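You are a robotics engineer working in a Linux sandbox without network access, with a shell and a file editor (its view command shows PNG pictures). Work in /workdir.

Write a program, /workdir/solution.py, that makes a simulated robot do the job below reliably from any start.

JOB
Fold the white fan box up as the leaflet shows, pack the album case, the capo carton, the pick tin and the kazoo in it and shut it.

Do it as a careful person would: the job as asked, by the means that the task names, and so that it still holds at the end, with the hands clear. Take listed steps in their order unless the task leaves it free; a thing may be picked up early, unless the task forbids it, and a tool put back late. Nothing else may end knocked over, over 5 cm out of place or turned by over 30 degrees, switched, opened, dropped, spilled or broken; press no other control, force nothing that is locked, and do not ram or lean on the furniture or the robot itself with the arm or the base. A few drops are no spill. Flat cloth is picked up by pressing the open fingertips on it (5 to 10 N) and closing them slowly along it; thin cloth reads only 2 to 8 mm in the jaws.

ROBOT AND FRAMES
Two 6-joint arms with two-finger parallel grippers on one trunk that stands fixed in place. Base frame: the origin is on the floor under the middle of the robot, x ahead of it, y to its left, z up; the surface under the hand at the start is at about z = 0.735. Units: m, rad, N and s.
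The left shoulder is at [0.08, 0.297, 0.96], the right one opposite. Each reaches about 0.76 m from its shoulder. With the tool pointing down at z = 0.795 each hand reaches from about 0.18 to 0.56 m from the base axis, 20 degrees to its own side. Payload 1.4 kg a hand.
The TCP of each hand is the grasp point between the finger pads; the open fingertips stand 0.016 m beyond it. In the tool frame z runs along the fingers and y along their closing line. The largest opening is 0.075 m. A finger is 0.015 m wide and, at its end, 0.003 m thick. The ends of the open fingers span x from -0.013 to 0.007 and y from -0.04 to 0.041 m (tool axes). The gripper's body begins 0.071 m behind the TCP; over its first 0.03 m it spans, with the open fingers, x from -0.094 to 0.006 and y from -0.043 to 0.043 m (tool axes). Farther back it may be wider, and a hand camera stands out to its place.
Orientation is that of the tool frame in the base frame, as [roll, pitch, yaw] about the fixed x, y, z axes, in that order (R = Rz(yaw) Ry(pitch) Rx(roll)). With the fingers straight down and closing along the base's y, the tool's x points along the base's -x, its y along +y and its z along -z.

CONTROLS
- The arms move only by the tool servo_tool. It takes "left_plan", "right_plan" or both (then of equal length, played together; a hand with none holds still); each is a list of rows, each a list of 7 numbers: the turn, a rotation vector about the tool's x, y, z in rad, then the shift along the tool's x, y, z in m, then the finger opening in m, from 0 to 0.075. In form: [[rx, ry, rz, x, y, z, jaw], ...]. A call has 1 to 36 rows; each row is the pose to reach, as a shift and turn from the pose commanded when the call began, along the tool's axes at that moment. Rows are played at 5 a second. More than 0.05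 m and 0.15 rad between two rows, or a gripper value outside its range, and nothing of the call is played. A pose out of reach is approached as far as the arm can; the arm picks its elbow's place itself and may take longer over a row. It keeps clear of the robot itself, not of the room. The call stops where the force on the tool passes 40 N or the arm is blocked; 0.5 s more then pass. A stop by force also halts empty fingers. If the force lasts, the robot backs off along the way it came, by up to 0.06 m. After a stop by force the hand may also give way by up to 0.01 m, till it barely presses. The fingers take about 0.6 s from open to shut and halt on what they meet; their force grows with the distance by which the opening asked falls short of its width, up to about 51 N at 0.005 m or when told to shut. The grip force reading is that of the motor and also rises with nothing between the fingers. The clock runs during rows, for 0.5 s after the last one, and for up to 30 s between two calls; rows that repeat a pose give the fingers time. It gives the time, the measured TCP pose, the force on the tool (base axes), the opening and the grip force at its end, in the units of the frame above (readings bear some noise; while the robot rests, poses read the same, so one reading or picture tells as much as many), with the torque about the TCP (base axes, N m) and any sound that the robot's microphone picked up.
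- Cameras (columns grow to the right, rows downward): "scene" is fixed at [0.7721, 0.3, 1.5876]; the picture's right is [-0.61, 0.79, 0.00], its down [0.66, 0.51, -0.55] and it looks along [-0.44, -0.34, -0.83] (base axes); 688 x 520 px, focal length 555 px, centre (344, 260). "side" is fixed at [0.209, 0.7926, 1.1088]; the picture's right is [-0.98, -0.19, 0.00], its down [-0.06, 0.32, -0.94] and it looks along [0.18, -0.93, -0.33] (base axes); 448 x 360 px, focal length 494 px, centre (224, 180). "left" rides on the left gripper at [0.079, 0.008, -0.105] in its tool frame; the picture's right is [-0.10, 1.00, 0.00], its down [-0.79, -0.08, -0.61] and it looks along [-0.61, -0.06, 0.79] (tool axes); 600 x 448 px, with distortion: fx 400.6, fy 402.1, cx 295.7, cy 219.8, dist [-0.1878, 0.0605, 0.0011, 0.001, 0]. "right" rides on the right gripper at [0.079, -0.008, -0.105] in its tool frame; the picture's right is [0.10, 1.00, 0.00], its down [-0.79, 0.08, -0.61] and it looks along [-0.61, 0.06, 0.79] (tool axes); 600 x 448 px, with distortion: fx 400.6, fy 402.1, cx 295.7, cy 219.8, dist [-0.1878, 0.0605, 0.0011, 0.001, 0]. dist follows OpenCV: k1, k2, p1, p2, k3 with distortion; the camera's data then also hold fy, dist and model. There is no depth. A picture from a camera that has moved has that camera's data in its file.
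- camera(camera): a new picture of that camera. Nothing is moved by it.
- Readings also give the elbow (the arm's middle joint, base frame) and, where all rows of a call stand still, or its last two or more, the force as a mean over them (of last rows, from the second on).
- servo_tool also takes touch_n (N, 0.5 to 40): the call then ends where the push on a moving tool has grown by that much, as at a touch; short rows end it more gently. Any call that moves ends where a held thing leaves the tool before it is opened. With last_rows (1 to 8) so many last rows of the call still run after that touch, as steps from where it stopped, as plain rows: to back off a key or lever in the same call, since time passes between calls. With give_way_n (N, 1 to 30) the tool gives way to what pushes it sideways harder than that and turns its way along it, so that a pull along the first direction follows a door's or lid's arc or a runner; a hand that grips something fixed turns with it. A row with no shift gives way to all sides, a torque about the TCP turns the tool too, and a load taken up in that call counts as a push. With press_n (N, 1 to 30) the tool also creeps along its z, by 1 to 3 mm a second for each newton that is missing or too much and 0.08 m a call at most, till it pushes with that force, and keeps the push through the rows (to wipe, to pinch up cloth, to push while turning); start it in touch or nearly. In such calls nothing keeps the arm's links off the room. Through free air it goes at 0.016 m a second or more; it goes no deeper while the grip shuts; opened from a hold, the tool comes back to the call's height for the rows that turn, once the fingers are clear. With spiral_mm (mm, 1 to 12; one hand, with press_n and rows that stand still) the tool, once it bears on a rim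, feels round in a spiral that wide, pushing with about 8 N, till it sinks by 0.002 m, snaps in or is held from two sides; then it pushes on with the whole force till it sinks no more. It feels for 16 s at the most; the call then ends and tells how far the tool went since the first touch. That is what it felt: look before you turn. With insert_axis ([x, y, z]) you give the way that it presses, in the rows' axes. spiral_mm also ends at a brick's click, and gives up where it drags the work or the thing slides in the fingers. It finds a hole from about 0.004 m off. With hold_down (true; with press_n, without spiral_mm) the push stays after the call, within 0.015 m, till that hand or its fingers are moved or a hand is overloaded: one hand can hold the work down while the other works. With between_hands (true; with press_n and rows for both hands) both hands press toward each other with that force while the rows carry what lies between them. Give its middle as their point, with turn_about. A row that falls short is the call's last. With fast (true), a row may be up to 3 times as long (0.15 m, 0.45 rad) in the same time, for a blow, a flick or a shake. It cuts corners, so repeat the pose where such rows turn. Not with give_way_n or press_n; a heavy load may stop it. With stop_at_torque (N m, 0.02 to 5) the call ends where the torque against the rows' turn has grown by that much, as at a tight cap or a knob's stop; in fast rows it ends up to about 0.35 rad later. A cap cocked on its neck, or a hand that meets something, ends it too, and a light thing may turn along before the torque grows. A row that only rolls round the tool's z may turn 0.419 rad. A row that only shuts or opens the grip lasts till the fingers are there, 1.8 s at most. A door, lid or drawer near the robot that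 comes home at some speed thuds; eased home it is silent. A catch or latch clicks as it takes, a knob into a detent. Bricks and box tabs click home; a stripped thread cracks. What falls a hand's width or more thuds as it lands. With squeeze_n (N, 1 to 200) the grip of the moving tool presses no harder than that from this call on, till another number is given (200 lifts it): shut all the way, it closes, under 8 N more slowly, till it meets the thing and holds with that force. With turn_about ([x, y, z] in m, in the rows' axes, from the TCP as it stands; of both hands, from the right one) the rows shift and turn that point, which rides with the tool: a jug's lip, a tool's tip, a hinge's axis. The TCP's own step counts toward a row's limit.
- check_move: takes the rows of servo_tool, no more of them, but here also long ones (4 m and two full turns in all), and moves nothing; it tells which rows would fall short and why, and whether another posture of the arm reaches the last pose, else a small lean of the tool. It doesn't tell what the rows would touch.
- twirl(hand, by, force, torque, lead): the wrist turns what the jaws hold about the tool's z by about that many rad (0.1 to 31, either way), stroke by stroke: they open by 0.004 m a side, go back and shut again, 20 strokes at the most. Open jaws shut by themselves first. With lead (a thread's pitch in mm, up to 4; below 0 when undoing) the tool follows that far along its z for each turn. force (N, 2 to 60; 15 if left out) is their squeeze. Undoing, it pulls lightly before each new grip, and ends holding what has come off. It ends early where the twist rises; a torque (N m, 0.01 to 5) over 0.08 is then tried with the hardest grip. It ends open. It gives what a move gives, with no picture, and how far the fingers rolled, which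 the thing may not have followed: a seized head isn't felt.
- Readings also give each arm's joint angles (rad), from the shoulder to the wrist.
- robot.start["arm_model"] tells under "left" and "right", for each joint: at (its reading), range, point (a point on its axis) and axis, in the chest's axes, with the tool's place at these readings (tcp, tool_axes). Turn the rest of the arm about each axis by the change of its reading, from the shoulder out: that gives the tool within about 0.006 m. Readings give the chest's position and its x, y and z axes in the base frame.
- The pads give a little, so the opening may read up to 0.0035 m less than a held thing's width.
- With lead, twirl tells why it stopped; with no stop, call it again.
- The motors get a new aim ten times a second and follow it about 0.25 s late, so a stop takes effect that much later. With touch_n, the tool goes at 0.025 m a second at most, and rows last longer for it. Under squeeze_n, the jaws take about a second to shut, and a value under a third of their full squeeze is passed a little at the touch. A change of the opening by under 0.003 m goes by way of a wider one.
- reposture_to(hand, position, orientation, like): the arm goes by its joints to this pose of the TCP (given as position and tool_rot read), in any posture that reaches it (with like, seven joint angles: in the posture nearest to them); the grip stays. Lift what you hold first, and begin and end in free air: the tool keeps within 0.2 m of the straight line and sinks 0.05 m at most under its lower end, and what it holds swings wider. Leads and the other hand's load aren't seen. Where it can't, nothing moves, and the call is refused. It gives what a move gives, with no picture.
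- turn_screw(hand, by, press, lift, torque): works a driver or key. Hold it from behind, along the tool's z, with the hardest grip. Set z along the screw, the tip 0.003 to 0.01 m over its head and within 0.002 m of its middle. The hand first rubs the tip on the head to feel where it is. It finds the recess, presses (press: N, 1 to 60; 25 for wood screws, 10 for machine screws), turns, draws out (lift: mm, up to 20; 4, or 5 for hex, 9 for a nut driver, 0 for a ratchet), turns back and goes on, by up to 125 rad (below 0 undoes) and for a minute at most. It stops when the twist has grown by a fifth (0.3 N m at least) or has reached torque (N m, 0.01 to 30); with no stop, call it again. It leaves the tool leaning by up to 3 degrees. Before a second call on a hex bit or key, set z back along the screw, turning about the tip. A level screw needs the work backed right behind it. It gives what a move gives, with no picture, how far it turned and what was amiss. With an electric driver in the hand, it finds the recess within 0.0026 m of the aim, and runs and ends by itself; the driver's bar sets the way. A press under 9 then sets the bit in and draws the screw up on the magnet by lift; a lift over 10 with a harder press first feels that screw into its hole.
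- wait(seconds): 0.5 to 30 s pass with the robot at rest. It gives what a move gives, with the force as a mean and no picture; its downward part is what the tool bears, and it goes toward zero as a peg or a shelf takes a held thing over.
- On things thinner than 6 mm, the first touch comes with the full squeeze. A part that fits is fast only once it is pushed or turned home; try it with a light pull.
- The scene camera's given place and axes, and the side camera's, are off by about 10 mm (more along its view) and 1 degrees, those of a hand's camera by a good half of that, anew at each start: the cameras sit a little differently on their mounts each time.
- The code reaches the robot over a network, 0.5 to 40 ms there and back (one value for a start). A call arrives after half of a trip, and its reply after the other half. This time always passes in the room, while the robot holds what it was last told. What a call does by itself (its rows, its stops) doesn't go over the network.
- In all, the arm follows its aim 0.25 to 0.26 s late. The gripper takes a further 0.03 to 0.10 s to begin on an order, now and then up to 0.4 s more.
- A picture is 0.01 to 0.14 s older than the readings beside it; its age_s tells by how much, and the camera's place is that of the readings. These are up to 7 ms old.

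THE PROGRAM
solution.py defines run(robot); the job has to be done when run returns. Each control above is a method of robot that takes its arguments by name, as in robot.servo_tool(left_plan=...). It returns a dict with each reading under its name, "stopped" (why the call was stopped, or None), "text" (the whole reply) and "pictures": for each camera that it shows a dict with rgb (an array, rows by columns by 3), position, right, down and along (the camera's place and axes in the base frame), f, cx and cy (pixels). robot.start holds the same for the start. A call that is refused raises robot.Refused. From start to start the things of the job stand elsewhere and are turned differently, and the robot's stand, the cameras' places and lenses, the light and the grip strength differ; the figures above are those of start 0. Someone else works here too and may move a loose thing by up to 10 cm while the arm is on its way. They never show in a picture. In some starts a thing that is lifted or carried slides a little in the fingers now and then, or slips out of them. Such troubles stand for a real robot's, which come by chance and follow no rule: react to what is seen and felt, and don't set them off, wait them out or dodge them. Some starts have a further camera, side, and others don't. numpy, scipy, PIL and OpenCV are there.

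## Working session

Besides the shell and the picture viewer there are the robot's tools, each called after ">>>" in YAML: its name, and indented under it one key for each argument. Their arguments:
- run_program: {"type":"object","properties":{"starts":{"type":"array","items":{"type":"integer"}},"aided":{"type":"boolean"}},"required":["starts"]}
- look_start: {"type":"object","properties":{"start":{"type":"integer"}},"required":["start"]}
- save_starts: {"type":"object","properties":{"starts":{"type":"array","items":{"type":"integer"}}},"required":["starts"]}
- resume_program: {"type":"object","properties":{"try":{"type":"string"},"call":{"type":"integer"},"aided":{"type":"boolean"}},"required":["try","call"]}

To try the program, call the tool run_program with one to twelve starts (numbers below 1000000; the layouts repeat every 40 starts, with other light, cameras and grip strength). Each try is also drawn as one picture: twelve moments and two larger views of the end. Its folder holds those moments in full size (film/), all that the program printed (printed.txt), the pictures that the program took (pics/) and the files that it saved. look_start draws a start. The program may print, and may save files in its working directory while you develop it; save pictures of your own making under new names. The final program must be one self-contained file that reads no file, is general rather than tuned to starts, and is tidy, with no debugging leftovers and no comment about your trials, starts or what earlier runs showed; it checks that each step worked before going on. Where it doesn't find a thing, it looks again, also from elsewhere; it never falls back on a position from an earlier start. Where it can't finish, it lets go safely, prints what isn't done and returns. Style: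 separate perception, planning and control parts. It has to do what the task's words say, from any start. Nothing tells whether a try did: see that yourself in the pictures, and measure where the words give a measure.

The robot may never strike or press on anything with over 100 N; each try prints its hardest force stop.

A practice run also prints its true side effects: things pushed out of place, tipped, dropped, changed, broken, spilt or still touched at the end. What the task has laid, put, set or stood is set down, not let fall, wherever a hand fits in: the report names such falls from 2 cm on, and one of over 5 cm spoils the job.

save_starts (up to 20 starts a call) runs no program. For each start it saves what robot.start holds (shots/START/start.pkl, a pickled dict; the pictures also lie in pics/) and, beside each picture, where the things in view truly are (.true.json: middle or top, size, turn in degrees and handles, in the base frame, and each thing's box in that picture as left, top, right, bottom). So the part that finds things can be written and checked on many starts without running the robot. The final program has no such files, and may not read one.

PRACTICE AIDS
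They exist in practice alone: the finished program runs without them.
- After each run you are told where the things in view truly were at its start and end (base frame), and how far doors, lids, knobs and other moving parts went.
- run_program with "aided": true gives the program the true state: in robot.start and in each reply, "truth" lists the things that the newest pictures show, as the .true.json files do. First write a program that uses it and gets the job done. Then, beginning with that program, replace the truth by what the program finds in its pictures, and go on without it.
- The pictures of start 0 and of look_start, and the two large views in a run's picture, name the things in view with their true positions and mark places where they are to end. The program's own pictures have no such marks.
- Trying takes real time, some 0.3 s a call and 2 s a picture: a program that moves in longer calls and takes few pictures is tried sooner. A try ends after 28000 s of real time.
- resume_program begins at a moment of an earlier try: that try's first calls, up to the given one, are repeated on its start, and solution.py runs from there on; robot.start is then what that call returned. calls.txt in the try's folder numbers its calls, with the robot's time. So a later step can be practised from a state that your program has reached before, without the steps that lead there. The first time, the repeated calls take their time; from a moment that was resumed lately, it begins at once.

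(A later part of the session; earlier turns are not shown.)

```bash
cd /workdir; cat src/m_fold.py src/n_pack.py
```

```text
from l_worker import *
# ======================================================================================================================
# Skills: folding
# ======================================================================================================================

STANDING = {"far wall": 70, "near wall": 66, "far wing": 85, "near wing": 85, "flap": 56}
LEAST_TILT = 22
# Angles with their spreads: what the rolling of the inner wall should leave, what it may leave instead, a shut lid.
ROLLED = {"front wall": (91, 2), "wall top": (76, 5), "inner wall": (102, 5), "far wall": (87, 4), "near wall": (88, 2),
          "far front ear": (88, 2), "near front ear": (88, 2)}
SLACK_SIDES = {"far wall": (77, 4), "near wall": (77, 4), "far front ear": (80, 4), "near front ear": (80, 4)}
UNROLLED = (*({**SLACK_SIDES, "front wall": (48, 9), "wall top": (55, 8), "inner wall": (inner, 12)}
              for inner in (5, 30, 60)),
            {**SLACK_SIDES, "front wall": (12, 6), "wall top": (75, 12), "inner wall": (2, 4), "far wall": (73, 4)})
SHUT_LID = {"back wall": (89, 2), "lid": (92, 2), "flap": (87, 2), "far wing": (90, 2), "near wing": (90, 2)}


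class BoxFolder(Worker):
    def angle(self, name):
        return self.tracker.folds[name]

    def check_panel(self, folder):
        """Looks at what a folding move has done. A tilted tray may have tipped back, raising the lid to the hand."""
        tilt = self.angle("base")
        if tilt < 5:
            self.look(folder.hand)
            return
        self.doubt_tilt(0, 0.5)
        for name in WINGS:
            self.tracker.belief.loosen(name, 2 * (self.angle(name) > 60))
        self.rig.wait(1.5)
        if self.look("scene", folder.hand) and self.angle("back wall") > 5:
            self.foresee({"base": (0, 0.3), "back wall": (tilt, 6)}, {"base": (tilt, 4), "back wall": (0, 0.3)})
            self.do((folder, [raised(folder.hover(), 95, stride=15), Way(rows=6)]))
            self.look("scene", folder.hand)

    def lift(self, task, name):
        """Raises a flat or nearly flat panel by some degrees."""
        lifter, = self.get_ready(task)
        angle = self.angle(name)
        self.foresee({name: (angle + 11, 4)}, {name: (angle, 2)}, {name: (angle + 24, 5)}, shift=5)
        if not (self.lift_flat(lifter) if angle < 5 else self.lift_further(lifter, angle)):
            self.foresee({name: (angle, 2)})
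        self.do((lifter, lifter.let_go()), squeeze=FULL_SQUEEZE)
        self.check_panel(lifter)
        if self.angle(name) < angle + 4:
            self.failed.append(lifter)

    def land_beside_edge(self, lifter):
        """Sets the outer finger down until it stands close outside a flat panel. Returns where it stands."""
        wanted = aim = lifter.reach + lifter.GAP
        for _ in range(3):
            self.do((lifter, lifter.land(aim)), squeeze=FULL_SQUEEZE)
            x = self.felt(lifter, lifter.outer(lifter.opening))[0]
            if abs(x - wanted) < 2:
                break
            aim += 0.8 * (wanted - x)
        return x

    def lift_flat(self, lifter):
        """Tells whether the fingers got a grip."""
        self.do((lifter, lifter.close_gap(self.land_beside_edge(lifter))), squeeze=lifter.SQUEEZE)
        width = self.rig.width(lifter.hand)
        self.do((lifter, lifter.take_flat_edge(self.felt(lifter, lifter.outer(width))[0], width)))
        if not self.await_grip(lifter, 7) or self.rig.width(lifter.hand) < lifter.reach:
            return False
        width = self.rig.width(lifter.hand)
        lifter = lifter.moved(self.felt(lifter, lifter.outer(width))[0] - lifter.reach)
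        self.do((lifter, lifter.first_swing(width) + [Way(rows=12)]))
        return True

    def lift_further(self, lifter, angle):
        """Tells whether the fingers got a grip."""
        squeeze, press, pull = lifter.loads(angle)
        self.do((lifter, lifter.take_raised_edge(angle, press, pull)), squeeze=squeeze)
        if not self.await_grip(lifter, 3) and self.rig.width(lifter.hand) < 25:
            return False
        self.do((lifter, lifter.further_swing(angle) + [Way(rows=12)]))
        return True

    def bend(self, task, name):
        """Bends a raised panel over so far that it stays up."""
        bender, = self.get_ready(task)
        angle, is_wall = self.angle(name), "wall" in name
        self.foresee({name: (77 if is_wall else 65, 6)}, {name: (angle, 3)}, {name: (52, 7)})
        self.do((bender, bender.take_raised_edge(angle, 11, 1) + bender.stand_up(angle)), squeeze=8)
        self.do((bender, bender.pinch()), squeeze=30)
        self.await_grip(bender, 15)
        self.do((bender, bender.bend()), squeeze=40)
        self.rig.wait(10 if is_wall else 2)
        self.do((bender, bender.let_go()), squeeze=FULL_SQUEEZE)
        self.check_panel(bender)

    def span_panel(self, folder):
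        """Closes in on a standing panel from far enough off its crease to fold it over. Tells whether that worked."""
        x = folder.stand
        self.do((folder, folder.descend()))
        for _ in range(3):
            self.do((folder, folder.close_in(x)), squeeze=9)
            if not self.await_grip(folder, 6):
                return False
            width = self.rig.width(folder.hand)
            if width > 41:
                return True
            self.do((folder, folder.step_off(x)), squeeze=FULL_SQUEEZE)
            x -= min(47 - width, 15)
        return False

    def overfold(self, task, name):
        folder, = self.get_ready(task)
        angle = self.angle(name)
        self.foresee({name: (91, 5)}, {name: (angle, 3)}, {name: (78, 4)}, {name: (112, 8)})
        if self.span_panel(folder):
            width = self.rig.arms[folder.hand].jaw = self.rig.width(folder.hand)
            folder = folder.moved(self.felt(folder, folder.outer(width))[0] - 1.5)
            self.do((folder, folder.fold_over(1.5 - width)), squeeze=FULL_SQUEEZE)
            self.rig.wait(6)
        self.do((folder, folder.let_go()), squeeze=FULL_SQUEEZE)
        self.check_panel(folder)

    def stand_panel_up(self, name):
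        """One move toward a standing side wall, wing or flap. Tells whether it stands."""
        tasks = self.planner.stages[name]
        phase = int(np.searchsorted((30, 55)[:len(tasks) - 1], self.angle(name)))
        if not self.is_off_the_table(name):
            self.make_room(name, tasks[phase:])
        if self.is_off_the_table(name):
            self.tilt_tray(name, self.planner.tilting_again)
            return False
        (self.lift, self.bend, self.overfold)[phase](tasks[phase], name)
        return self.angle(name) > STANDING[name]

    def check_wings(self, _):
        """Folds the wings once more if the work on the flap has bent them back."""
        return all(self.angle(name) > STANDING[name] - 2 or self.stand_panel_up(name) for name in WINGS)

    def is_off_the_table(self, name):
        """Whether a panel belongs to the lid while the tray isn't tilted enough to let the lid lie flat."""
        return "lid" in lineage(name) and self.angle("base") < LEAST_TILT

    def fold_ear(self, name):
        self.make_room(name, self.planner.stages[name])
        return self.sweep_ear(name, self.planner.stages[name][0])

    def sweep_ear(self, name, task):
        sweeper, holder = self.get_ready(task)
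        angle, wall = self.angle(name), PANELS[name].parent
        lean = self.angle(wall)
        behind = sweeper.get_behind(angle, lean)
        self.foresee({name: (sweeper.rest, 6), wall: (lean - 2, 5)}, *({name: (a, 9)} for a in (angle, 30, 57, 105)))
        self.do((holder, holder.press()), (sweeper, behind[:1]))
        self.do((sweeper, behind + sweeper.sweep(angle, lean)))
        self.rig.wait(7)
        is_stuck = length(self.lag(sweeper)) > 20
        self.do((sweeper, sweeper.let_go(lean)))
        if name == "far front ear":
            self.do((sweeper, sweeper.right_wall(lean)))
        self.do((holder, holder.let_go()))
        self.look(sweeper.hand, holder.hand)
        if is_stuck or self.angle(name) < 74:
            self.failed.append(sweeper)
        return not is_stuck and self.angle(name) > sweeper.least

    def hold_near_wall(self, holder):
        """Returns the holder for the wall as it stands, and its pose in the box frame."""
        holder = holder.for_folds(self.tracker.folds)
        self.pinch(holder)
        return holder, inverse(self.tracker.box) @ self.rig.aimed(holder.hand).tool

    def raise_front_wall(self, stage):
        self.make_room(stage, self.planner.stages[stage])
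        scooper, holder = self.get_ready(self.planner.stages[stage][0])
        holder, held = self.hold_near_wall(holder)
        grip = self.grip_on_box(holder)
        self.foresee({"front wall": (45, 7), "wall top": (2, 2), "inner wall": (2, 2)},
                     {"front wall": (0, 3)}, {"front wall": (22, 9)}, shift=6)
        self.do((holder, holder.roll(held)))
        self.do((scooper, scooper.reach_under()))
        self.do((holder, [Way(held, rows=5), *holder.press(held, 3, 4)]), (scooper, scooper.catch_edge()))
        self.follow(holder, grip)
        self.do((scooper, scooper.raise_wall() + [Way(rows=15)]))
        self.follow(holder, grip)
        self.do((scooper, scooper.let_go()))
        self.do((holder, holder.let_go()))
        self.look(scooper.hand, holder.hand)
        return self.angle("front wall") > 25

    def crease_wall_top(self, stage):
        self.make_room(stage, self.planner.stages[stage])
        creaser, holder = self.get_ready(self.planner.stages[stage][0])
        holder, held = self.hold_near_wall(holder)
        self.do((holder, holder.press(held, 3, 4)))
        if not self.look(creaser.hand):
            return False
        grip, angle = self.grip_on_box(holder), self.angle("front wall")
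        self.foresee(*({"front wall": (12, 6), "wall top": (top, 8), "inner wall": (inner, 4 + inner / 4)}
                       for top, inner in ((62, 2), (5, 50), (20, 2))))
        self.do((creaser, creaser.press_flat(angle)))
        self.do((creaser, creaser.pinch()), squeeze=30)
        self.await_grip(creaser, 15)
        self.do((creaser, creaser.bend()), squeeze=40)
        self.rig.wait(8)
        self.follow(holder, grip)
        self.do((creaser, creaser.let_go()), squeeze=FULL_SQUEEZE)
        self.do((holder, holder.let_go()))
        self.look(creaser.hand, holder.hand)
        return self.angle("wall top") > 42

    def roll_inner_wall(self, tasks):
        roller, holder = self.get_ready(tasks[0])
        holder, held = self.hold_near_wall(holder)
        self.do((holder, holder.press(held, 3, 4)))
        if not self.look(roller.hand):
            return
        front, top, inner = (self.angle(name) for name in ("front wall", "wall top", "inner wall"))
        self.foresee(ROLLED, *UNROLLED)
        self.do((roller, roller.get_behind(front, top, inner) + roller.raise_wall(front, 55, inner)))
        self.do((holder, holder.press(held, 93 - holder.angle, 5)))
        grip = self.grip_on_box(holder)
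        self.do((roller, roller.raise_wall(55, 90, inner)))
        for force in (12, 14, 16, 18):
            self.follow(holder, grip)
            self.do((roller, roller.ease() + roller.press_in(force)), jolts=2)
            if self.felt(roller, roller.tip(-26))[1] < 40:
                self.do((roller, roller.descend()), jolts=2)
                self.follow(holder, grip)
                self.do((holder, [Way(pushes=[], rows=2), Way(jaw=14, rows=3)]))
                self.seat_tabs(roller)
                break
        self.do((roller, roller.let_go()))
        self.do((holder, holder.for_folds({"near wall": 89}).let_go()))
        self.look(roller.hand, holder.hand)

    def seat_tabs(self, seater):
        """Nudges the inner wall on, a little farther each time, until its tabs drop into their slots."""
        self.do((seater, seater.close_in()))
        for opening in (11.3, 10.5, 9.7, 9, 8):
            if not self.rig.has_clicked:
                self.do((seater, seater.nudge(opening)))

    def reseat_tabs(self, tasks):
        seater, = self.get_ready(tasks[1])
        self.tracker.unsettle(6, 2)
        self.do((seater, seater.straddle()))
        self.seat_tabs(seater)
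        self.do((seater, seater.let_go()))

    def press_tabs(self, tasks):
        presser, = self.get_ready(tasks[2])
        self.do((presser, presser.take(20)))
        if not self.rig.has_clicked:
            self.do((presser, presser.rock(25)))
        self.do((presser, presser.let_go()))

    def lock_front(self, stage):
        """Rolls the inner wall in and presses its tabs into their slots, which is heard."""
        tasks = self.planner.stages[stage]
        if not self.rig.has_clicked:
            self.make_room(stage, tasks)
            (self.reseat_tabs if self.is_rolled() else self.roll_inner_wall)(tasks)
        if not self.rig.has_clicked and self.is_rolled():
            self.press_tabs(tasks)
        if self.rig.has_clicked:
            self.tracker.lock(LOCKED)
            self.doubts = ()
        return self.rig.has_clicked

    def is_rolled(self):
        return sum(map(self.angle, ("front wall", "wall top", "inner wall"))) > 245

    def tilt_tray(self, stage, tasks):
        """Holds the lid down and tilts the tray so far that it stays up."""
        self.make_room(stage, tasks)
        tilter, holder = self.get_ready(tasks[0])
        angle = self.angle("base") + self.angle("back wall")
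        self.do((holder, holder.press()))
        if angle > 5:
            self.foresee({"base": (angle, 4), "back wall": (0, 0.3)}, shift=10)
            if not self.look("scene", tilter.hand):
                return
            angle = self.angle("base")
        self.foresee({"base": (36, 5), "back wall": (0, 0.3)}, {"base": (angle, 2)}, {"base": (18, 7)},
                     {"base": (0, 0.3), "back wall": (25, 9)}, shift=9)
        self.do((tilter, tilter.touch(angle)))
        try:
            self.do((tilter, tilter.tilt(angle)))
        except Interrupted:
            if tilter.angle_at(self.felt(tilter, tilter.tip(-4))) < 70:
                raise
            self.do((holder, holder.press()[-1:]))
        self.rig.wait(10)
        self.do((tilter, tilter.let_go(tilter.angle_at(self.felt(tilter, tilter.tip(-4))))))
        self.do((holder, [holder.at(2), Way(shifted(holder.at(holder.height - 20).tool, -80 * Y))]))
        self.look("scene", holder.hand)

    def is_back_creased(self):
        return self.angle("base") + self.angle("back wall") > 14

    def fold_back_wall(self, stage):
        """Where the back wall won't come up, the ear that stands out most is in its way."""
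        self.tilt_tray(stage, self.planner.tilting_again if self.is_back_creased() else self.planner.stages[stage])
        if not self.is_back_creased():
            ear = min(EARS[:2], key=self.angle)
            self.make_room(stage, [self.planner.sweeping_again[ear]])
            self.sweep_ear(ear, self.planner.sweeping_again[ear])
            self.tracker.lock(LOCKED)
        return self.angle("base") > LEAST_TILT

    def set_tray_down(self, stage):
        if self.angle("base") < 5:
            return True
        self.make_room(stage, self.planner.stages[stage])
        leveller, = self.get_ready(self.planner.stages[stage][0])
        angle = self.angle("base")
        self.foresee({"base": (0, 0.3), "back wall": (angle, 5)}, {"base": (angle, 4), "back wall": (0, 0.3)}, shift=8)
        self.do((leveller, leveller.push_down(angle)))
        self.look("scene", leveller.hand)
        return self.angle("base") < 5

    def is_shut(self):
        return self.angle("lid") > 85 and self.angle("back wall") > 80

    def shut_lid(self, stage):
        if self.is_shut():
            return True
        self.make_room(stage, self.planner.stages[stage])
        tucker, pusher = self.get_ready(self.planner.stages[stage][0])
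        wall = self.angle("back wall")
        self.do((tucker, tucker.take(18)), (pusher, [pusher.hover(wall), pusher.behind(wall, 35, stride=20)]))
        self.check_holds(tucker)
        self.foresee(SHUT_LID, *({"back wall": (back, 7), "lid": (lid, 10), "flap": (66, 8)}
                                 for back, lid in ((wall, self.angle("lid")), (48, 10), (50, 45), (75, 75))))
        self.do((pusher, pusher.raise_lid(wall)), (tucker, tucker.press(12, 3.5)))
        self.check_holds(tucker, pusher)
        self.do((tucker, tucker.stand_back()))
        self.do((pusher, [pusher.lower(55)]))
        stages = [(v, 88, (-push, -0.2 * push), 55, (0.8 * push, -3.5 - 0.3 * push))
                  for v, push in ((84, 2), (76, 5), (68, 5.5))]
        stages += [(67, z, (-5.5, 0), lid, (4.5, -press))
                   for lid, z, press in ((61, 80, 7), (67, 72, 8), (73, 68, 10), (79, 68, 12))]
        for v, z, on_flap, lid, on_lid in stages:
            self.do((tucker, [tucker.before_flap(v, z, on_flap, rows=4)]), (pusher, [pusher.lower(lid, on_lid)]))
            self.check_holds(tucker, pusher)
        self.do((tucker, tucker.withdraw()), (pusher, [pusher.lower(82, (0, -6))]))
        self.do((pusher, pusher.press_shut() + [Way(rows=12)]))
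        self.do((pusher, [Way(pushes=[]), raised(pusher.press_shut()[0], 110)]))
        self.look("scene", pusher.hand)
        return self.is_shut()
from l_worker import *
# ======================================================================================================================
# Skills: packing
# ======================================================================================================================


class Packer(Worker):
    def __init__(self, robot):
        super().__init__(robot)
        self.goods = {}       # where each good was last seen
        self.handled = []     # the name of a good for each time that it was reached for
        self.released = {}    # where in the box each good was let go of
        self.settled = {list(GOODS)[-1]}   # the goods that may stay wherever they lie in the box

    # ---- Looking

    def note_good(self, good, view, middle, span):
        sighting = sight_resting_good(self.tracker.belief, self.planner.room, view, good, middle, span)
        if sighting:
            self.goods[good.name] = sighting.frame
        return sighting

    def views_of_goods(self, is_box_first):
        """Pictures from one place after another, each with the middle and the span of the area that it shows."""
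        board, box = self.planner.room.board[:3, 3], self.tracker.box[:3, 3]
        at_box = [("left", box), ("right", box)]
        at_board = [("left", board), ("left", (board + box) / 2)]
        around = [("right", box - 150 * Y), ("left", board + 130 * Y),
                  ("left", board - 100 * X), ("left", board + 100 * X)]
        for hand, middle in (at_box + at_board if is_box_first else at_board + at_box) + around:
            spot = apply(inverse(self.tracker.box), middle)[:2]
            worth, parts = self.choose(looking_task(hand, -20 * SIDE[hand], -10, 0, spot, 170, OPEN_BOX))
            if worth > 0:
                self.hover(parts)
                yield self.rig.view(hand), middle, 220
        yield from ((view, (board + box) / 2, 380) for view in self.search_views())

    def find_good(self, good):
        for view, middle, span in self.views_of_goods(good.name in self.handled):
            for other in GOODS.values():
                if other.name not in self.goods:
                    self.note_good(other, view, middle, span)
            if good.name in self.goods:
                return
        if good.name not in self.released:
            raise Unfinished(f"the {good.name} can't be found")
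        # It was let go of in the box and lies nowhere else, so it's hidden in there.
        self.goods[good.name] = self.tracker.box @ self.released[good.name]

    def is_packed(self, good):
        """Whether a good was last seen in the box, and in its slot as long as that matters."""
        if good.name not in self.goods:
            return False
        frame = inverse(self.tracker.box) @ self.goods[good.name]
        points, wanted = apply(frame, good.corners), apply(good.place_in_box, good.corners)
        if good.name in self.settled or self.handled.count(good.name) > 1:
            return block_distance(points, *PACKING_SPACE).max() < 8
        miss = np.linalg.norm(points[:, None] - wanted, axis=-1).min(1).max()
        return block_distance(points, *PACKING_SPACE).max() < 0 and miss < 22

    def aim_at_good(self, picker, view):
        """The picker for the good as the hand sees it now; None if the good isn't under the hand."""
        good, expected = picker.good, self.goods.pop(picker.good.name)
        sighting = self.note_good(good, view, expected[:3, 3], 130)
        if not sighting:
            return None
        seen = picker.over(inverse(self.tracker.box) @ sighting.frame)
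        distance, angle = separation(picker.rest, seen.rest)
        return seen if distance < 15 and angle < 12 else None

    def neighbours(self, good, view):
        """Points on the rims of the goods that a view shows around a good, in the box frame."""
        middle, rims = self.goods[good.name][:3, 3], [np.empty((0, 3))]
        for other in GOODS.values():
            sighting = other != good and sight_resting_good(self.tracker.belief, self.planner.room,
                                                            view, other, middle, 100)
            if sighting:
                rims.append(apply(inverse(self.tracker.box) @ sighting.frame, other.rim))
        return np.vstack(rims)

    # ---- Handling

    def holds_good(self, handler):
        return 10 < self.rig.width(handler.hand) < handler.good.size[0] + 9 and self.rig.grip_force(handler.hand) > 5

    def is_down(self, handler):
        """Whether the fingertips have reached what the good lies on."""
        return self.felt(handler, handler.tip())[1] < handler.tip_height + 11

    def get_over(self, good):
        """Brings a hand close over a good. Returns its parts for taking and placing it; none if it's packed already."""
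        for _ in range(5):
            if good.name not in self.goods:
                self.find_good(good)
                if self.is_packed(good):
                    return ()
            parts = self.planner.plan_handling(good, self.goods[good.name])
            if not parts:
                del self.goods[good.name]
                break
            self.hover(parts[:1])
            view = self.rig.view(parts[0].hand)
            picker = self.aim_at_good(parts[0], view)
            if self.is_packed(good):
                return ()
            if picker:
                picker = picker.beside(self.neighbours(good, view))
                self.do((picker, picker.approach()))
                closer = self.aim_at_good(picker, self.rig.view(picker.hand))
                if closer:
                    return closer, parts[1].following(closer)
                self.do((picker, [picker.hover()]))
        raise Interrupted(f"no hand can get at the {good.name}")

    def take_good(self, picker):
        self.handled.append(picker.good.name)
        lag = self.lag(picker) * [1, 1, 0]
        for shift in (0, 3, -3):
            aimed = picker.moved(lag + shift * picker.rest[:3, 0])
            self.do((aimed, aimed.touch_down()))
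            if self.is_down(picker):
                break
        else:
            raise Interrupted(f"a finger finds no room beside the {picker.good.name}")
        self.do((aimed, aimed.close()), squeeze=picker.SQUEEZE)
        if not self.await_grip(picker, picker.SQUEEZE / 2) or not self.holds_good(picker):
            raise Interrupted(f"the {picker.good.name} isn't between the fingers")
        self.released.pop(picker.good.name, None)

    def carry_good(self, handler, ways):
        self.looked = set()
        self.rig.move({handler.hand: ways}, self.tracker.box, holding=True)
        if not self.holds_good(handler):
            raise Interrupted(f"the {handler.good.name} has slipped out of the fingers")

    def set_down(self, placer, dodges=(0,)):
        aimed = placer
        for dodge in dodges:
            before, aimed = aimed, placer.moved(dodge * placer.rest[:3, 0])
            self.carry_good(aimed, [before.at(36, stride=12), aimed.at(36, stride=12), Way(rows=1)])
            aimed = aimed.moved(self.lag(aimed) * [1, 1, 0])
            self.carry_good(aimed, aimed.touch_down())
            if self.is_down(aimed):
                break
        self.goods[placer.good.name] = self.tracker.box @ aimed.rest
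        self.do((aimed, aimed.let_go(self.rig.width(placer.hand))))

    def bring_to_box(self, picker, placer):
        planned = self.tracker.box
        self.carry_good(placer, self.planner.way_over(picker, placer))
        self.tracker.unsettle(2, 0.7, 0.5)
        if not self.sees_box(placer.hand) and not self.sees_box("scene"):
            raise Interrupted("the box isn't in sight")
        if separation(planned, self.tracker.box)[0] > 10:
            self.carry_good(placer, [placer.at(HIGH_CARRY), Way(rows=2)])
        self.set_down(placer, placer.good.dodges)
        self.released[placer.good.name] = placer.rest

    def put_back(self, picker, origin):
        """Sets a good that can't be brought to its slot down where it was taken from."""
        picker = picker.over(inverse(self.tracker.box) @ origin)
        here = inverse(self.tracker.box) @ self.rig.measured(picker.hand)
        lifted = Way(shifted(here, max(0, HIGH_CARRY + 20 - here[2, 3]) * Z), [], 0)
        self.carry_good(picker, [lifted, picker.at(HIGH_CARRY)])
        self.set_down(picker)

    def pack(self, name):
        good, names = GOODS[name], list(GOODS)
        self.make_room(name, [self.planner.stages[other][0] for other in names[names.index(name):]])
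        parts = self.get_over(good)
        if not parts:
            return True
        picker, placer = parts
        self.take_good(picker)
        origin = self.goods[name]
        try:
            self.bring_to_box(picker, placer)
        except Interrupted:
            if self.holds_good(picker):
                self.put_back(picker, origin)
            raise
        view, expected = self.rig.view(placer.hand), self.goods.pop(name)
        self.tracker.unsettle(3, 1, 0.5)
        self.tracker.correct([view])
        self.note_good(good, view, expected[:3, 3], 100)
        return self.is_packed(good)

    def check_contents(self, _):
        """Looks for all goods anew, and packs those that don't lie in the box."""
        self.goods.clear()
        self.settled = set(GOODS)
        for name, good in GOODS.items():
            if name not in self.goods:
                self.find_good(good)
        strays = [name for name, good in GOODS.items() if not self.is_packed(good)]
        return all([self.pack(name) for name in strays])
```

```bash
cd /workdir; cat src/j_planner.py; cat dev/stub.sh; cat dev/lc.py
```

```text
from g_tracker import *
from i_styles import *
# ======================================================================================================================
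# Planning: which hand does a step in which style, where the box must be for it, and how the hands get there
# ======================================================================================================================

AMPLE = 25.0       # mm of margin beyond which more is of no use
PLACES = grid(np.arange(270, 571, 25), np.arange(-345, -19, 25), np.arange(-40, 31, 10))
LOW_CARRY, HIGH_CARRY = 45.0, 74.0     # heights of a good's underside over the other goods and over the box's walls
PARKED = {hand: pose(DOWN, (270, 390 * SIDE[hand], 1000)) for hand in HANDS}

EARS = ("near back ear", "far back ear", "far front ear", "near front ear")
EARS_IN = {**WALLS_UP, **dict.fromkeys(EARS, 84)}
FRONT_UP = {**EARS_IN, "front wall": 45, "wall top": 3, "inner wall": 3}
LOCKED = {"far wall": 89, "near wall": 89, "front wall": 89.5, "wall top": 82, "inner wall": 97.5,
          "far front ear": 89.6, "near front ear": 89.6}
TRAY = {**EARS_IN, **LOCKED}
TILTED = {**TRAY, "base": 34}
WINGS = ("near wing", "far wing")
WINGS_UP = {**dict.fromkeys(WINGS, 91), "flap": 66}
OPEN_BOX = {**TRAY, **WINGS_UP, "back wall": 34}


@dataclass
class Task:
    """A step with the state of the folds at it. A team has a list of parts to choose from for each hand in it."""
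    name: str
    folds: dict
    teams: list


def folding_task(kind, name, folds):
    """At the flap, the side to which the fingers widen keeps off the wings."""
    alongs = {facing: {"wall": (-20, 25, -50), "wing": (-220,),
                       "flap": facing * np.array([-12, -38, 8])}[name.split()[-1]]
              for facing in (-1, 1)}
    lean_cost = {Lifter: 0.5, Bender: 0.15, Overfolder: 0.5}[kind]
    parts = [kind(name, Stance(hand, crease_frame(name, along, folds), facing, lean), lean_cost * abs(lean) + order)
             for hand in HANDS for facing in (-1, 1)
             for order, along in enumerate(alongs[facing]) for lean in (0, 10, 20, -10)]
    return Task(f"{kind.__name__} {name}", folds, [[parts]])


def pressers(hand, spots, force, away):
    """Parts that hold the box down, with the hand leaning away along v from the other one."""
    return [Presser(hand, spot, pointing(yaw, lean_u, -away * lean_v), force, 0.05 * lean_u + 0.03 * abs(yaw))
            for spot in spots for yaw in (0, -30 * away) for lean_u in (5, 20) for lean_v in (20, 35)]


def ear_task(name, folds, front_spots):
    teams = []
    for hand, spots, away in (("right", front_spots, 1), ("left", ((0, -150), (0, -220)), -1)):
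        styles = grid(range(-135, 136, 45), (-10, 0, 12, 24), away * np.array([-12, 0, 12, 24]))
        sweepers = [Sweeper(hand, name, pointing(yaw, *leans), 5 * (abs(yaw) > 90)) for yaw, *leans in styles]
        teams.append([sorted(sweepers, key=lambda part: part.cost)[:45], pressers(OTHER[hand], spots, 12, away)])
    return Task(f"Sweeper {name} {front_spots}", folds, teams)


def wall_holders(folds):
    frame = crease_frame("near wall", -40, folds)
    return [WallHolder("near wall", folds["near wall"], Stance("right", frame, -1, lean), 0.2 * abs(lean - 33))
            for lean in (33, 25, 40)]


def front_stances(spots, leans=(18, 10, 26, 34)):
    """Stances of the left hand at the front wall, with their costs."""
    return [(lengthwise("left", u, lean), 0.3 * abs(lean - leans[0]) + 0.05 * abs(u - spots[0]))
            for u in spots for lean in leans]


def pinching_task(folds):
    pinchers = [Pincher(name, folds[name], Stance(hand, crease_frame(name, along, folds), facing, lean), abs(lean) / 10)
                for name in PANEL_REACH if 60 < folds.get(name, 0) < 100 and name != "flap"
                for along in ((-25, 25) if "wall" in name else (-220,))
                for hand in HANDS for facing in (-1, 1) for lean in (0, 15, 30, -15)]
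    return Task("Pincher", folds, [[pinchers]])


def dragging_task(folds):
    spots = [(u, v) for u, v in ((0, -40), (-35, -40), (0, -110)) if folds["base"] < 5 and folds["back wall"] < 5]
    return Task("Dragger", folds, [[[Presser(hand, spot, pointing(yaw, lean), 10, 0.1 * lean - 0.1 * spot[0])
                                     for hand in HANDS for spot in spots
                                     for yaw in (-90, 0, 90) for lean in (0, 20, 35)]]])


def looking_task(hand, yaw, lean_u, lean_v, spot, height, folds):
    parts = [Looker(hand, np.add(spot, (u, v)),
                    pointing(yaw + turned, lean_u + 10 * lean, lean_v - 8 * SIDE[hand] * lean),
                    height + rise, abs(u) / 25 + abs(v) / 20 + 2 * lean + rise / 20 + abs(turned) / 10)
             for u, v, lean, rise, turned in grid((-60, 0, 60), (-80, 0, 80), (0, 2), (0, 70), (-30, 0, 30))]
    return Task("look", folds, [[parts]])


def handlers(good, hand, frame, leans, tilts, gap):
    return [Handler(good, Stance(hand, frame, facing, lean), tilt, gap)
            for facing in (-1, 1) for lean in leans
            for tilt in tilts if good.size[0] * abs(sin(tilt)) < good.size[2] - 2.5]


def placing_task(good, hand):
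    parts = handlers(good, hand, good.place_in_box, (15, 22, 29, 8, 0), (0, -6, 6, -12, 12, -18, 18), 3)
    for part in parts:
        part.cost += 1.5 * part.crowding()
    return Task(f"Handler {hand} {good.name}", OPEN_BOX, [[[part for part in parts if part.crowding() < 10]]])


def picking_task(good, frame, placer):
    """For a good at a frame in the box frame. It's taken with the lean that it's set down with, or nearly so."""
    in_box = block_distance(frame[:3, 3], *PACKING_SPACE) < 0
    parts = handlers(good, placer.hand, frame, placer.stance.lean + np.array([0, -8, 8]),
                     range(-36, 37, 6), 7 if in_box else 13)
    for part in parts:
        part.cost = 0.5 * abs(part.tilt) + abs(part.stance.lean - placer.stance.lean)
    return Task("Picker", OPEN_BOX, [[parts]])


def make_tasks():
    """The tasks of each stage of the job."""
    stages = {}
    for name in WALLS_UP:
        stages[name] = [folding_task(kind, name, {}) for kind in (Lifter, Bender)]
    for name in EARS:
        stages[name] = [ear_task(name, WALLS_UP, ((-20, 180), (40, 180)))]
    stages["front wall"] = [Task("Scooper", EARS_IN, [
        [[Scooper(*stance) for stance in front_stances((-15, 0))], wall_holders(EARS_IN)]])]
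    stages["wall top"] = [Task("Creaser", FRONT_UP, [
        [[Creaser(*stance) for stance in front_stances((0, -15))], wall_holders(FRONT_UP)]])]
    stages["inner wall"] = [
        Task("Roller", FRONT_UP, [[[Roller(*stance) for stance in front_stances((10, -10))], wall_holders(FRONT_UP)]]),
        Task("Seater", TRAY, [[[Seater(*stance) for stance in front_stances((10, -10))]]]),
        Task("TopPresser", TRAY, [[[TopPresser(*stance) for stance in front_stances((0,))]]])]
    back_holders = [Presser("right", (u, -112), pointing(yaw, lean_u, 33), 13, 0.1 * abs(lean_u - 15) + cost)
                    for u, cost in ((-5, 0), (9, 1), (30, 20)) for yaw in (0, 25) for lean_u in (5, 15, 25)]
    lid_holders = [Presser("right", (u, v), pointing(yaw, lean_u, 25), 13, 0.1 * abs(lean_u - 15), 150)
                   for u in (-5, 25) for v in (-165, -195) for yaw in (0, 25) for lean_u in (5, 15, 25)]
    stages["back wall"], again = ([Task(f"Tilter {start}", folds, [
        [[Tilter(*stance, start) for stance in front_stances((-40, -10))], holders]])]
        for start, folds, holders in ((0, TRAY, back_holders), (28, {**TILTED, **WINGS_UP}, lid_holders)))
    for name in (*WINGS, "flap"):
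        kinds = (Lifter, Bender, Overfolder) if "wing" in name else (Lifter, Bender)
        stages[name] = [folding_task(kind, name, {**TILTED, **WINGS_UP}) for kind in kinds]
    stages["tray"] = [Task("Leveller", {**TILTED, **WINGS_UP},
                           [[[Leveller(*stance) for stance in front_stances((-30, 0))]]])]
    for name, good in GOODS.items():
        stages[name] = [placing_task(good, "left")]
    lid_pushers = [LidPusher(lengthwise("right", 5, lean), 0.3 * abs(lean - 20)) for lean in (20, 10, 30)]
    stages["lid"] = [Task("Tucker", OPEN_BOX, [[[Tucker(*stance) for stance in front_stances((0,))], lid_pushers]])]
    return stages, again


def spun_between(first, last, degrees):
    """Poses on the straight way between two, of whose turn so many degrees are about the vertical."""
    unspun = pose(turn(Z, -degrees) @ last[:3, :3], last[:3, 3])
    shares = np.linspace(0, 1, 3 + int(max(separation(first, last)[0] / 35, abs(degrees) / 20)))
    poses = np.array([between(first, unspun, share) for share in shares])
    poses[:, :3, :3] = [turn(Z, share * degrees) for share in shares] @ poses[:, :3, :3]
    return poses


def hand_points(opening):
    return np.vstack([finger_points(opening, -1)[:4], finger_points(opening, 1)[:4],
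                      *(corners(*block) for block in hand_blocks(opening))])


def gap_to_card(tools, jaws, card):
    """For each tool pose in the box frame, the gap from the gripper, above its fingers, to the card and the table."""
    gaps = []
    for tool, jaw in zip(tools, jaws):
        local, blocks = within(tool, card), hand_blocks(jaw)
        gaps.append(min(min(block_distance(local, *block).min(), apply(tool, corners(*block))[:, 2].min() - CARD)
                        for block in blocks))
    return np.array(gaps)


class Planner:
    def __init__(self, tracker):
        self.tracker, self.room = tracker, None
        self.stages, self.tilting_again = make_tasks()
        self.sweeping_again = {name: ear_task(name, {**TRAY, name: 0}, ((-20, 25), (30, 25))) for name in EARS[:2]}
        self.previews, self.maps = {}, {}

    def preview(self, task, part):
        """A part's poses, wrenches and openings, and its gap to the parts of the box that it has to leave alone."""
        if part not in self.previews:
            tools, wrenches, jaws = path_points(part.preview())
            gap = gap_to_card(tools, jaws, card_points(task.folds, part.works)).min()
            self.previews[part] = tools, wrenches, jaws, gap
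        return self.previews[part]

    def postures(self, task, part, frames):
        """A part's true and commanded postures for each of an array of box frames."""
        tools, wrenches, _, _ = self.preview(task, part)
        posture = Posture(part.hand, joints_for(part.hand, frames[:, None] @ tools))
        torques = posture.torques(turned_wrench(frames, wrenches))
        errors = self.tracker.belief[part.hand + " joints"]
        return posture, Posture(part.hand, posture.joints - errors + torques * JOINT_GIVE), torques

    def margins(self, task, part, frames):
        """By how many mm, up to AMPLE, a part keeps within all limits, for each of an array of box frames."""
        tools, _, jaws, gap = self.preview(task, part)
        readings = joints_for(part.hand, frames[:, None] @ tools) - self.tracker.belief[part.hand + " joints"]
        margins = np.minimum(reach_margin(readings).min(1), min(AMPLE, 3 * (gap - 3)))
        for point in part.footing:
            margins = np.minimum(margins, apply(frames, point)[:, 0] - self.room.edge)
        hopeful = margins > -15
        if hopeful.any():
            posture, commanded, torques = self.postures(task, part, frames[hopeful])
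            points = apply(posture.tool, np.array([hand_points(jaw) for jaw in jaws]))
            clearance = (self.room.thing_distance if part.at_goods else self.room.clearance)(points)
            margins[hopeful] = np.min([
                margins[hopeful], reach_margin(commanded.joints).min(1) + 5,
                np.minimum(body_distance(posture.tool), body_distance(commanded.tool)).min(1) - 10,
                (3000 - np.abs(torques[..., 3:]).max((1, 2))) / 30, 1.5 * (clearance.min((1, 2)) - 4)], 0)
        return margins

    @staticmethod
    def worth(margins, cost):
        """Styles are told apart by their cost only where there is room for that."""
        return np.where(margins > 0, margins * AMPLE / (AMPLE + cost), margins)

    def room_margins(self, folds, frames):
        """The same for the box itself, which has to lie on the table, clear of everything."""
        fallen = [{**folds, "base": 0, "back wall": folds["base"]}] if folds.get("base", 0) > 5 else []
        points = apply(frames, np.vstack([card_points(state)[::2] for state in (folds, *fallen)]))
        balance = apply(frames, np.array([(0, 20, 0), (0, -170, 0)]))[..., 0].min(1) - self.room.edge - 20
        return np.min([2 * self.room.clearance(points).min(1), block_distance(points, *MOUNTING_PLATE).min(1),
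                       balance, np.full(len(frames), AMPLE)], 0)

    def hopes(self, task):
        """For each of PLACES, a task's worth if the arms were never in each other's way."""
        if task.name not in self.maps:
            frames = on_table(PLACES)
            worths = self.room_margins(task.folds, frames)
            free = worths > 0
            teams = [np.min([np.max([self.worth(self.margins(task, part, frames[free]), part.cost)
                                     for part in parts], 0) for parts in team], 0) for team in task.teams]
            worths[free] = np.minimum(worths[free], np.max(teams, 0))
            self.maps[task.name] = worths
        return self.maps[task.name]

    def gap_between(self, task, parts, frame):
        """The least gap between the arms while they play two parts together."""
        both = [self.postures(task, part, frame[None])[:2] for part in parts]
        count = max(posture.joints.shape[1] for posture, _ in both)
        moments = [np.vstack([one.joints[0, np.minimum(np.arange(count), one.joints.shape[1] - 1)] for one in postures])
                   for postures in both]
        return arm_distance(*(Posture(part.hand, joints) for part, joints in zip(parts, moments))).min()

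    def choose(self, task, frames, extra_cost=lambda part: 0.0):
        """The worth of the best parts for a task that is done at each of these box frames, and those parts."""
        options = []
        for team in task.teams:
            ranks = [sorted(((self.worth(self.margins(task, part, frames).min(), part.cost + extra_cost(part)), part)
                             for part in parts), key=lambda rank: -rank[0])[:12] for parts in team]
            options += [(min(worths), sum(worths), parts)
                        for worths, parts in (zip(*c) for c in itertools.product(*ranks))]
        best = (-np.inf, ())
        for worth, _, parts in sorted(options, key=lambda option: option[:2], reverse=True)[:60]:
            if worth <= best[0]:
                break
            if len(parts) == 2:
                worth = min(worth, 2 * (self.gap_between(task, parts, frames[0]) - 12))
            best = max(best, (worth, parts), key=lambda option: option[0])
        return best

    def plan_handling(self, good, frame):
        """The best parts to pick a good from a frame and to set it into its slot; none if no hand can do both."""
        box, options = self.tracker.box, [(-14.0, ())]
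        for task in (self.stages[good.name][0], placing_task(good, "right")):
            parts = task.teams[0][0]
            for lean in {part.stance.lean for part in parts}:
                placing = replace(task, teams=[[[part for part in parts if part.stance.lean == lean]]])
                worth, (placer,) = self.choose(placing, box[None])
                if worth > 0:
                    other, (picker,) = self.choose(picking_task(good, inverse(box) @ frame, placer), box[None])
                    both = min(worth, other) * (1 + 0.02 * (worth + other)) if other > 0 else other
                    options.append((both, (picker, placer)))
            if max(worth for worth, _ in options) > 0:
                break
        return max(options, key=lambda option: option[0])[1]

    def way_over(self, start, end):
        """A way between two places of a good that stays low but over the box, and turns the way that the wrist can."""
        tools = [handler.at(HIGH_CARRY - handler.rest[2, 3]).tool for handler in (start, end)]
        spin = place_of(tools[1] @ inverse(tools[0]))[2]
        path = max((spun_between(*tools, degrees) for degrees in (spin, spin - 360 * np.sign(spin))),
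                   key=lambda poses: min(-40, reach_margin(joints_for(start.hand, self.tracker.box @ poses)).min()))
        gaps = np.linalg.norm(card_points(self.tracker.folds)[:, :2] - path[:, None, :2, 3], axis=-1).min(1)
        first, *ways = (Way(shifted(tool, dip * Z), stride=25)
                        for tool, dip in zip(path, np.interp(gaps, (95, 130), (0, LOW_CARRY - HIGH_CARRY))))
        return [start.at(3, (0, 0), rows=2), start.at(22, stride=12), replace(first, stride=12), *ways, Way(rows=2)]

    def rate(self, tasks, place):
        return min(self.choose(task, on_table([place]))[0] for task in tasks)

    def best_place(self, tasks, later, folds):
        """The worth and the place of the box, folded as it is, that is best for tasks and good for the later stages."""
        worths = np.min([self.room_margins(folds, on_table(PLACES))] + [self.hopes(task) for task in tasks], 0)
        if not pinching_task(folds).teams[0][0]:
            turns = np.abs(PLACES[:, 2] - self.tracker.belief["box"][2])
            worths[turns > turns.min() + 1] = -np.inf
        gains, lasting = -0.005 * np.linalg.norm((PLACES - self.tracker.belief["box"]) * [1, 1, 4], axis=1), worths
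        for stage in later:
            lasting = np.min([lasting] + [self.hopes(task) for task in stage], 0)
            gains += 0.2 * np.clip(lasting, 0, 15)
        best = (-np.inf, -np.inf, None)
        for index in np.argsort(-(worths + gains))[:12]:
            if worths[index] + gains[index] <= best[0]:
                break
            worth = min(worths[index], self.rate(tasks, PLACES[index]))
            best = max(best, (worth + gains[index], worth, PLACES[index]), key=lambda option: option[0])
        return best[1:]

    def plan_carry(self, goal, folds, extra_cost):
        """The part that slides the box farthest toward the goal, and the places on its way."""
        start = self.tracker.belief["box"]
        pinching, dragging = (pinching_task(folds), goal - start), (dragging_task(folds), (goal - start) * [1, 1, 0])
        for (task, step), share in ((pinching, 1), (pinching, 0.7), (dragging, 1),
                                    (pinching, 0.4), (dragging, 0.5), (pinching, 0.2)):
            places = np.linspace(start, start + share * step, 5)
            worth, parts = self.choose(task, on_table(places), extra_cost)
            if worth > 2 and length(step) > (8 if task is pinching[0] else 14):
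                return parts[0], places
        return None, None

    def route(self, posture, goal, other, opening):
        """The least gap and the poses of a way by the joints that bows up as far as needed to keep clear."""
        end = joints_for(posture.hand, goal)
        count = 2 + int(np.abs(end - posture.joints).max() / 0.1)
        shares = np.linspace(0, 1, count + 1)[:, None]
        card = apply(self.tracker.box, card_points(self.tracker.folds))
        blade = ((-40, -opening / 2 - 10, -54), (6, opening / 2 + 10, TIP_Z))
        best = (-np.inf, None)
        for bow in (0, 0.08, 0.18, 0.3, 0.5):
            joints = posture.joints + shares * (end - posture.joints)
            joints[:, 1:3] -= bow * np.minimum(1, 4 * np.minimum(shares, 1 - shares)) * [0.6, 0.6]
            way = Posture(posture.hand, joints)
            points, local = apply(way.tool, hand_points(opening)), within(way.tool, card)
            gaps = np.array([
                body_distance(way.tool), arm_distance(way, other), self.room.clearance(points).min(1),
                points[..., 2].min(1) - TABLE_Z - 25, reach_margin(joints) + 25,
                np.min([block_distance(local, *block).min(1) for block in hand_blocks(opening) + [blade]], 0)])
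            gap = (gaps - np.minimum(gaps[:, [0, -1]].min(1) - 2, 30)[:, None]).min()
            if gap > best[0] + 2:
                best = (gap, way.tool[1:])
            if gap >= 0:
                break
        return best
#!/bin/bash
printf "import sys; sys.path.insert(0,'/workdir/dev'); import harness\ndef run(robot): harness.launch(robot, $1)\n" > /workdir/solution.py
"""lc.py run from to : calls with truth; fingertip (reading-corrected, no flex) in the true box frame"""
import sys,pickle; sys.path[:0]=['/workdir/src','/workdir/dev']
from o_job import *
from harness import SH
np.set_printoptions(precision=0,suppress=True,linewidth=220)
L=pickle.load(open(f'/workdir/runs/{sys.argv[1]}/log.pkl','rb')); last={}; lp={}
for c in L['calls']:
    tb,tf=c['truth']; r=c['r']; ch={n:a for n,a in tf.items() if abs(a-last.get(n,0))>1.5}; last.update(ch)
    if not int(sys.argv[2])<=c['n']<=int(sys.argv[3]) or c['name']=='camera': continue
    b=first_belief(); b.mean[:]=c['belief']; s=''
    for h in HANDS:
        t=true_posture(b,h,joints_for(h,tool_reading(r,h))).tool; tip=apply(inverse(c['box'])@t,TIP_Z*Z); aim=apply(inverse(c['box'])@c['aim'][h],TIP_Z*Z)
        k=(tuple(aim.round()),round(r[h+'_width'],3),tuple((tip/3).round()))
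        if k!=lp.get(h): s+=f" {h[0].upper()} tip{tip} aim{aim} F{np.array(r[h+'_contact_force'])@c['box'][:3,:3]} w{r[h+'_width']*1e3:.1f} g{r[h+'_grip_force']:.0f}"
        lp[h]=k
    print(c['n'],''.join(c['at']),'t%.0f'%r['time'],s,'|',tb,'e',(place_of(c['box'])-tb).round(1) if tb is not None else '',' '.join(f'{SH[n]}={a:.0f}' for n,a in ch.items()),r.get('stopped') or '')
```

```bash
cd /workdir; head -c 600 runs/106_start59/calls.txt; echo; sed -n '50,130p' runs/106_start59/calls.txt | cut -c1-150; ls runs/106_start59/pics | wc -l; ls runs/106_start59/pics | tail -30
```

```text
1 1.2 s reposture_to
2 2.5 s reposture_to
3 2.5 s camera
4 6.1 s servo_tool
5 6.1 s camera
6 9.8 s servo_tool
7 9.8 s camera
8 13.1 s servo_tool
9 13.1 s camera
10 19.1 s servo_tool
11 19.1 s camera
12 23.1 s servo_tool
13 23.1 s camera
14 25.8 s servo_tool
15 29.1 s servo_tool
16 29.1 s camera
17 32.8 s servo_tool
18 32.8 s camera
19 37.9 s servo_tool
20 38.0 s camera
21 41.3 s servo_tool
22 41.3 s camera
23 43.8 s servo_tool
24 43.8 s camera
25 43.9 s camera
26 63.3 s servo_tool
27 63.3 s camera
28 65.5 s servo_tool
29 67.7 s servo_tool
30 69.6 s servo_tool
31 69.6 s camera
32 73.5 s servo_t
50 124.2 s camera
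51 128.1 s servo_tool
52 135.8 s servo_tool
53 139.1 s servo_tool
54 139.1 s camera
55 145.1 s servo_tool
56 147.3 s servo_tool
57 149.3 s servo_tool
58 159.8 s wait
59 165.3 s servo_tool
60 165.3 s camera
61 169.3 s servo_tool
62 169.3 s camera
63 171.3 s servo_tool
64 173.2 s servo_tool
65 175.2 s servo_tool
66 175.2 s camera
67 177.7 s servo_tool
68 179.6 s servo_tool
69 181.5 s servo_tool
70 181.5 s camera
71 189.7 s servo_tool
72 189.7 s camera
73 191.9 s servo_tool
74 193.7 s servo_tool
75 196.4 s servo_tool
76 198.1 s servo_tool
77 203.2 s servo_tool
78 205.5 s servo_tool
79 205.6 s camera
80 209.8 s servo_tool
81 217.2 s servo_tool
82 219.7 s servo_tool
83 219.7 s camera
84 224.1 s servo_tool
85 231.4 s servo_tool
86 234.0 s servo_tool
87 234.0 s camera
88 238.3 s servo_tool
89 238.3 s camera
90 238.3 s camera
91 238.3 s camera
92 242.4 s servo_tool
93 242.4 s camera
94 242.4 s camera
95 242.4 s camera
96 243.0 s camera
97 243.0 s camera
98 243.0 s camera
99 243.7 s camera
100 243.7 s camera
101 243.8 s camera
102 244.4 s camera
103 244.4 s camera
104 244.4 s camera
105 245.0 s camera
106 245.0 s camera
107 245.1 s camera
108 245.6 s camera
109 245.6 s camera
110 245.7 s camera
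111 246.2 s camera
112 246.2 s camera
113 246.3 s camera
114 246.9 s camera
115 246.9 s camera
116 246.9 s camera
117 247.5 s camera
118 247.5 s camera
119 247.5 s camera
120 248.0 s camera
121 248.1 s camera
122 248.1 s camera
123 248.6 s camera
124 248.7 s camera
125 248.7 s camera
126 254.4 s servo_tool
136
136_scene.json
136_scene.png
137_left.json
137_left.png
138_right.json
138_right.png
139_scene.json
139_scene.png
140_left.json
140_left.png
141_right.json
141_right.png
142_scene.json
142_scene.png
143_left.json
143_left.png
144_right.json
144_right.png
145_scene.json
145_scene.png
146_left.json
146_left.png
147_right.json
147_right.png
148_scene.json
148_scene.png
149_left.json
149_left.png
150_right.json
150_right.png
```

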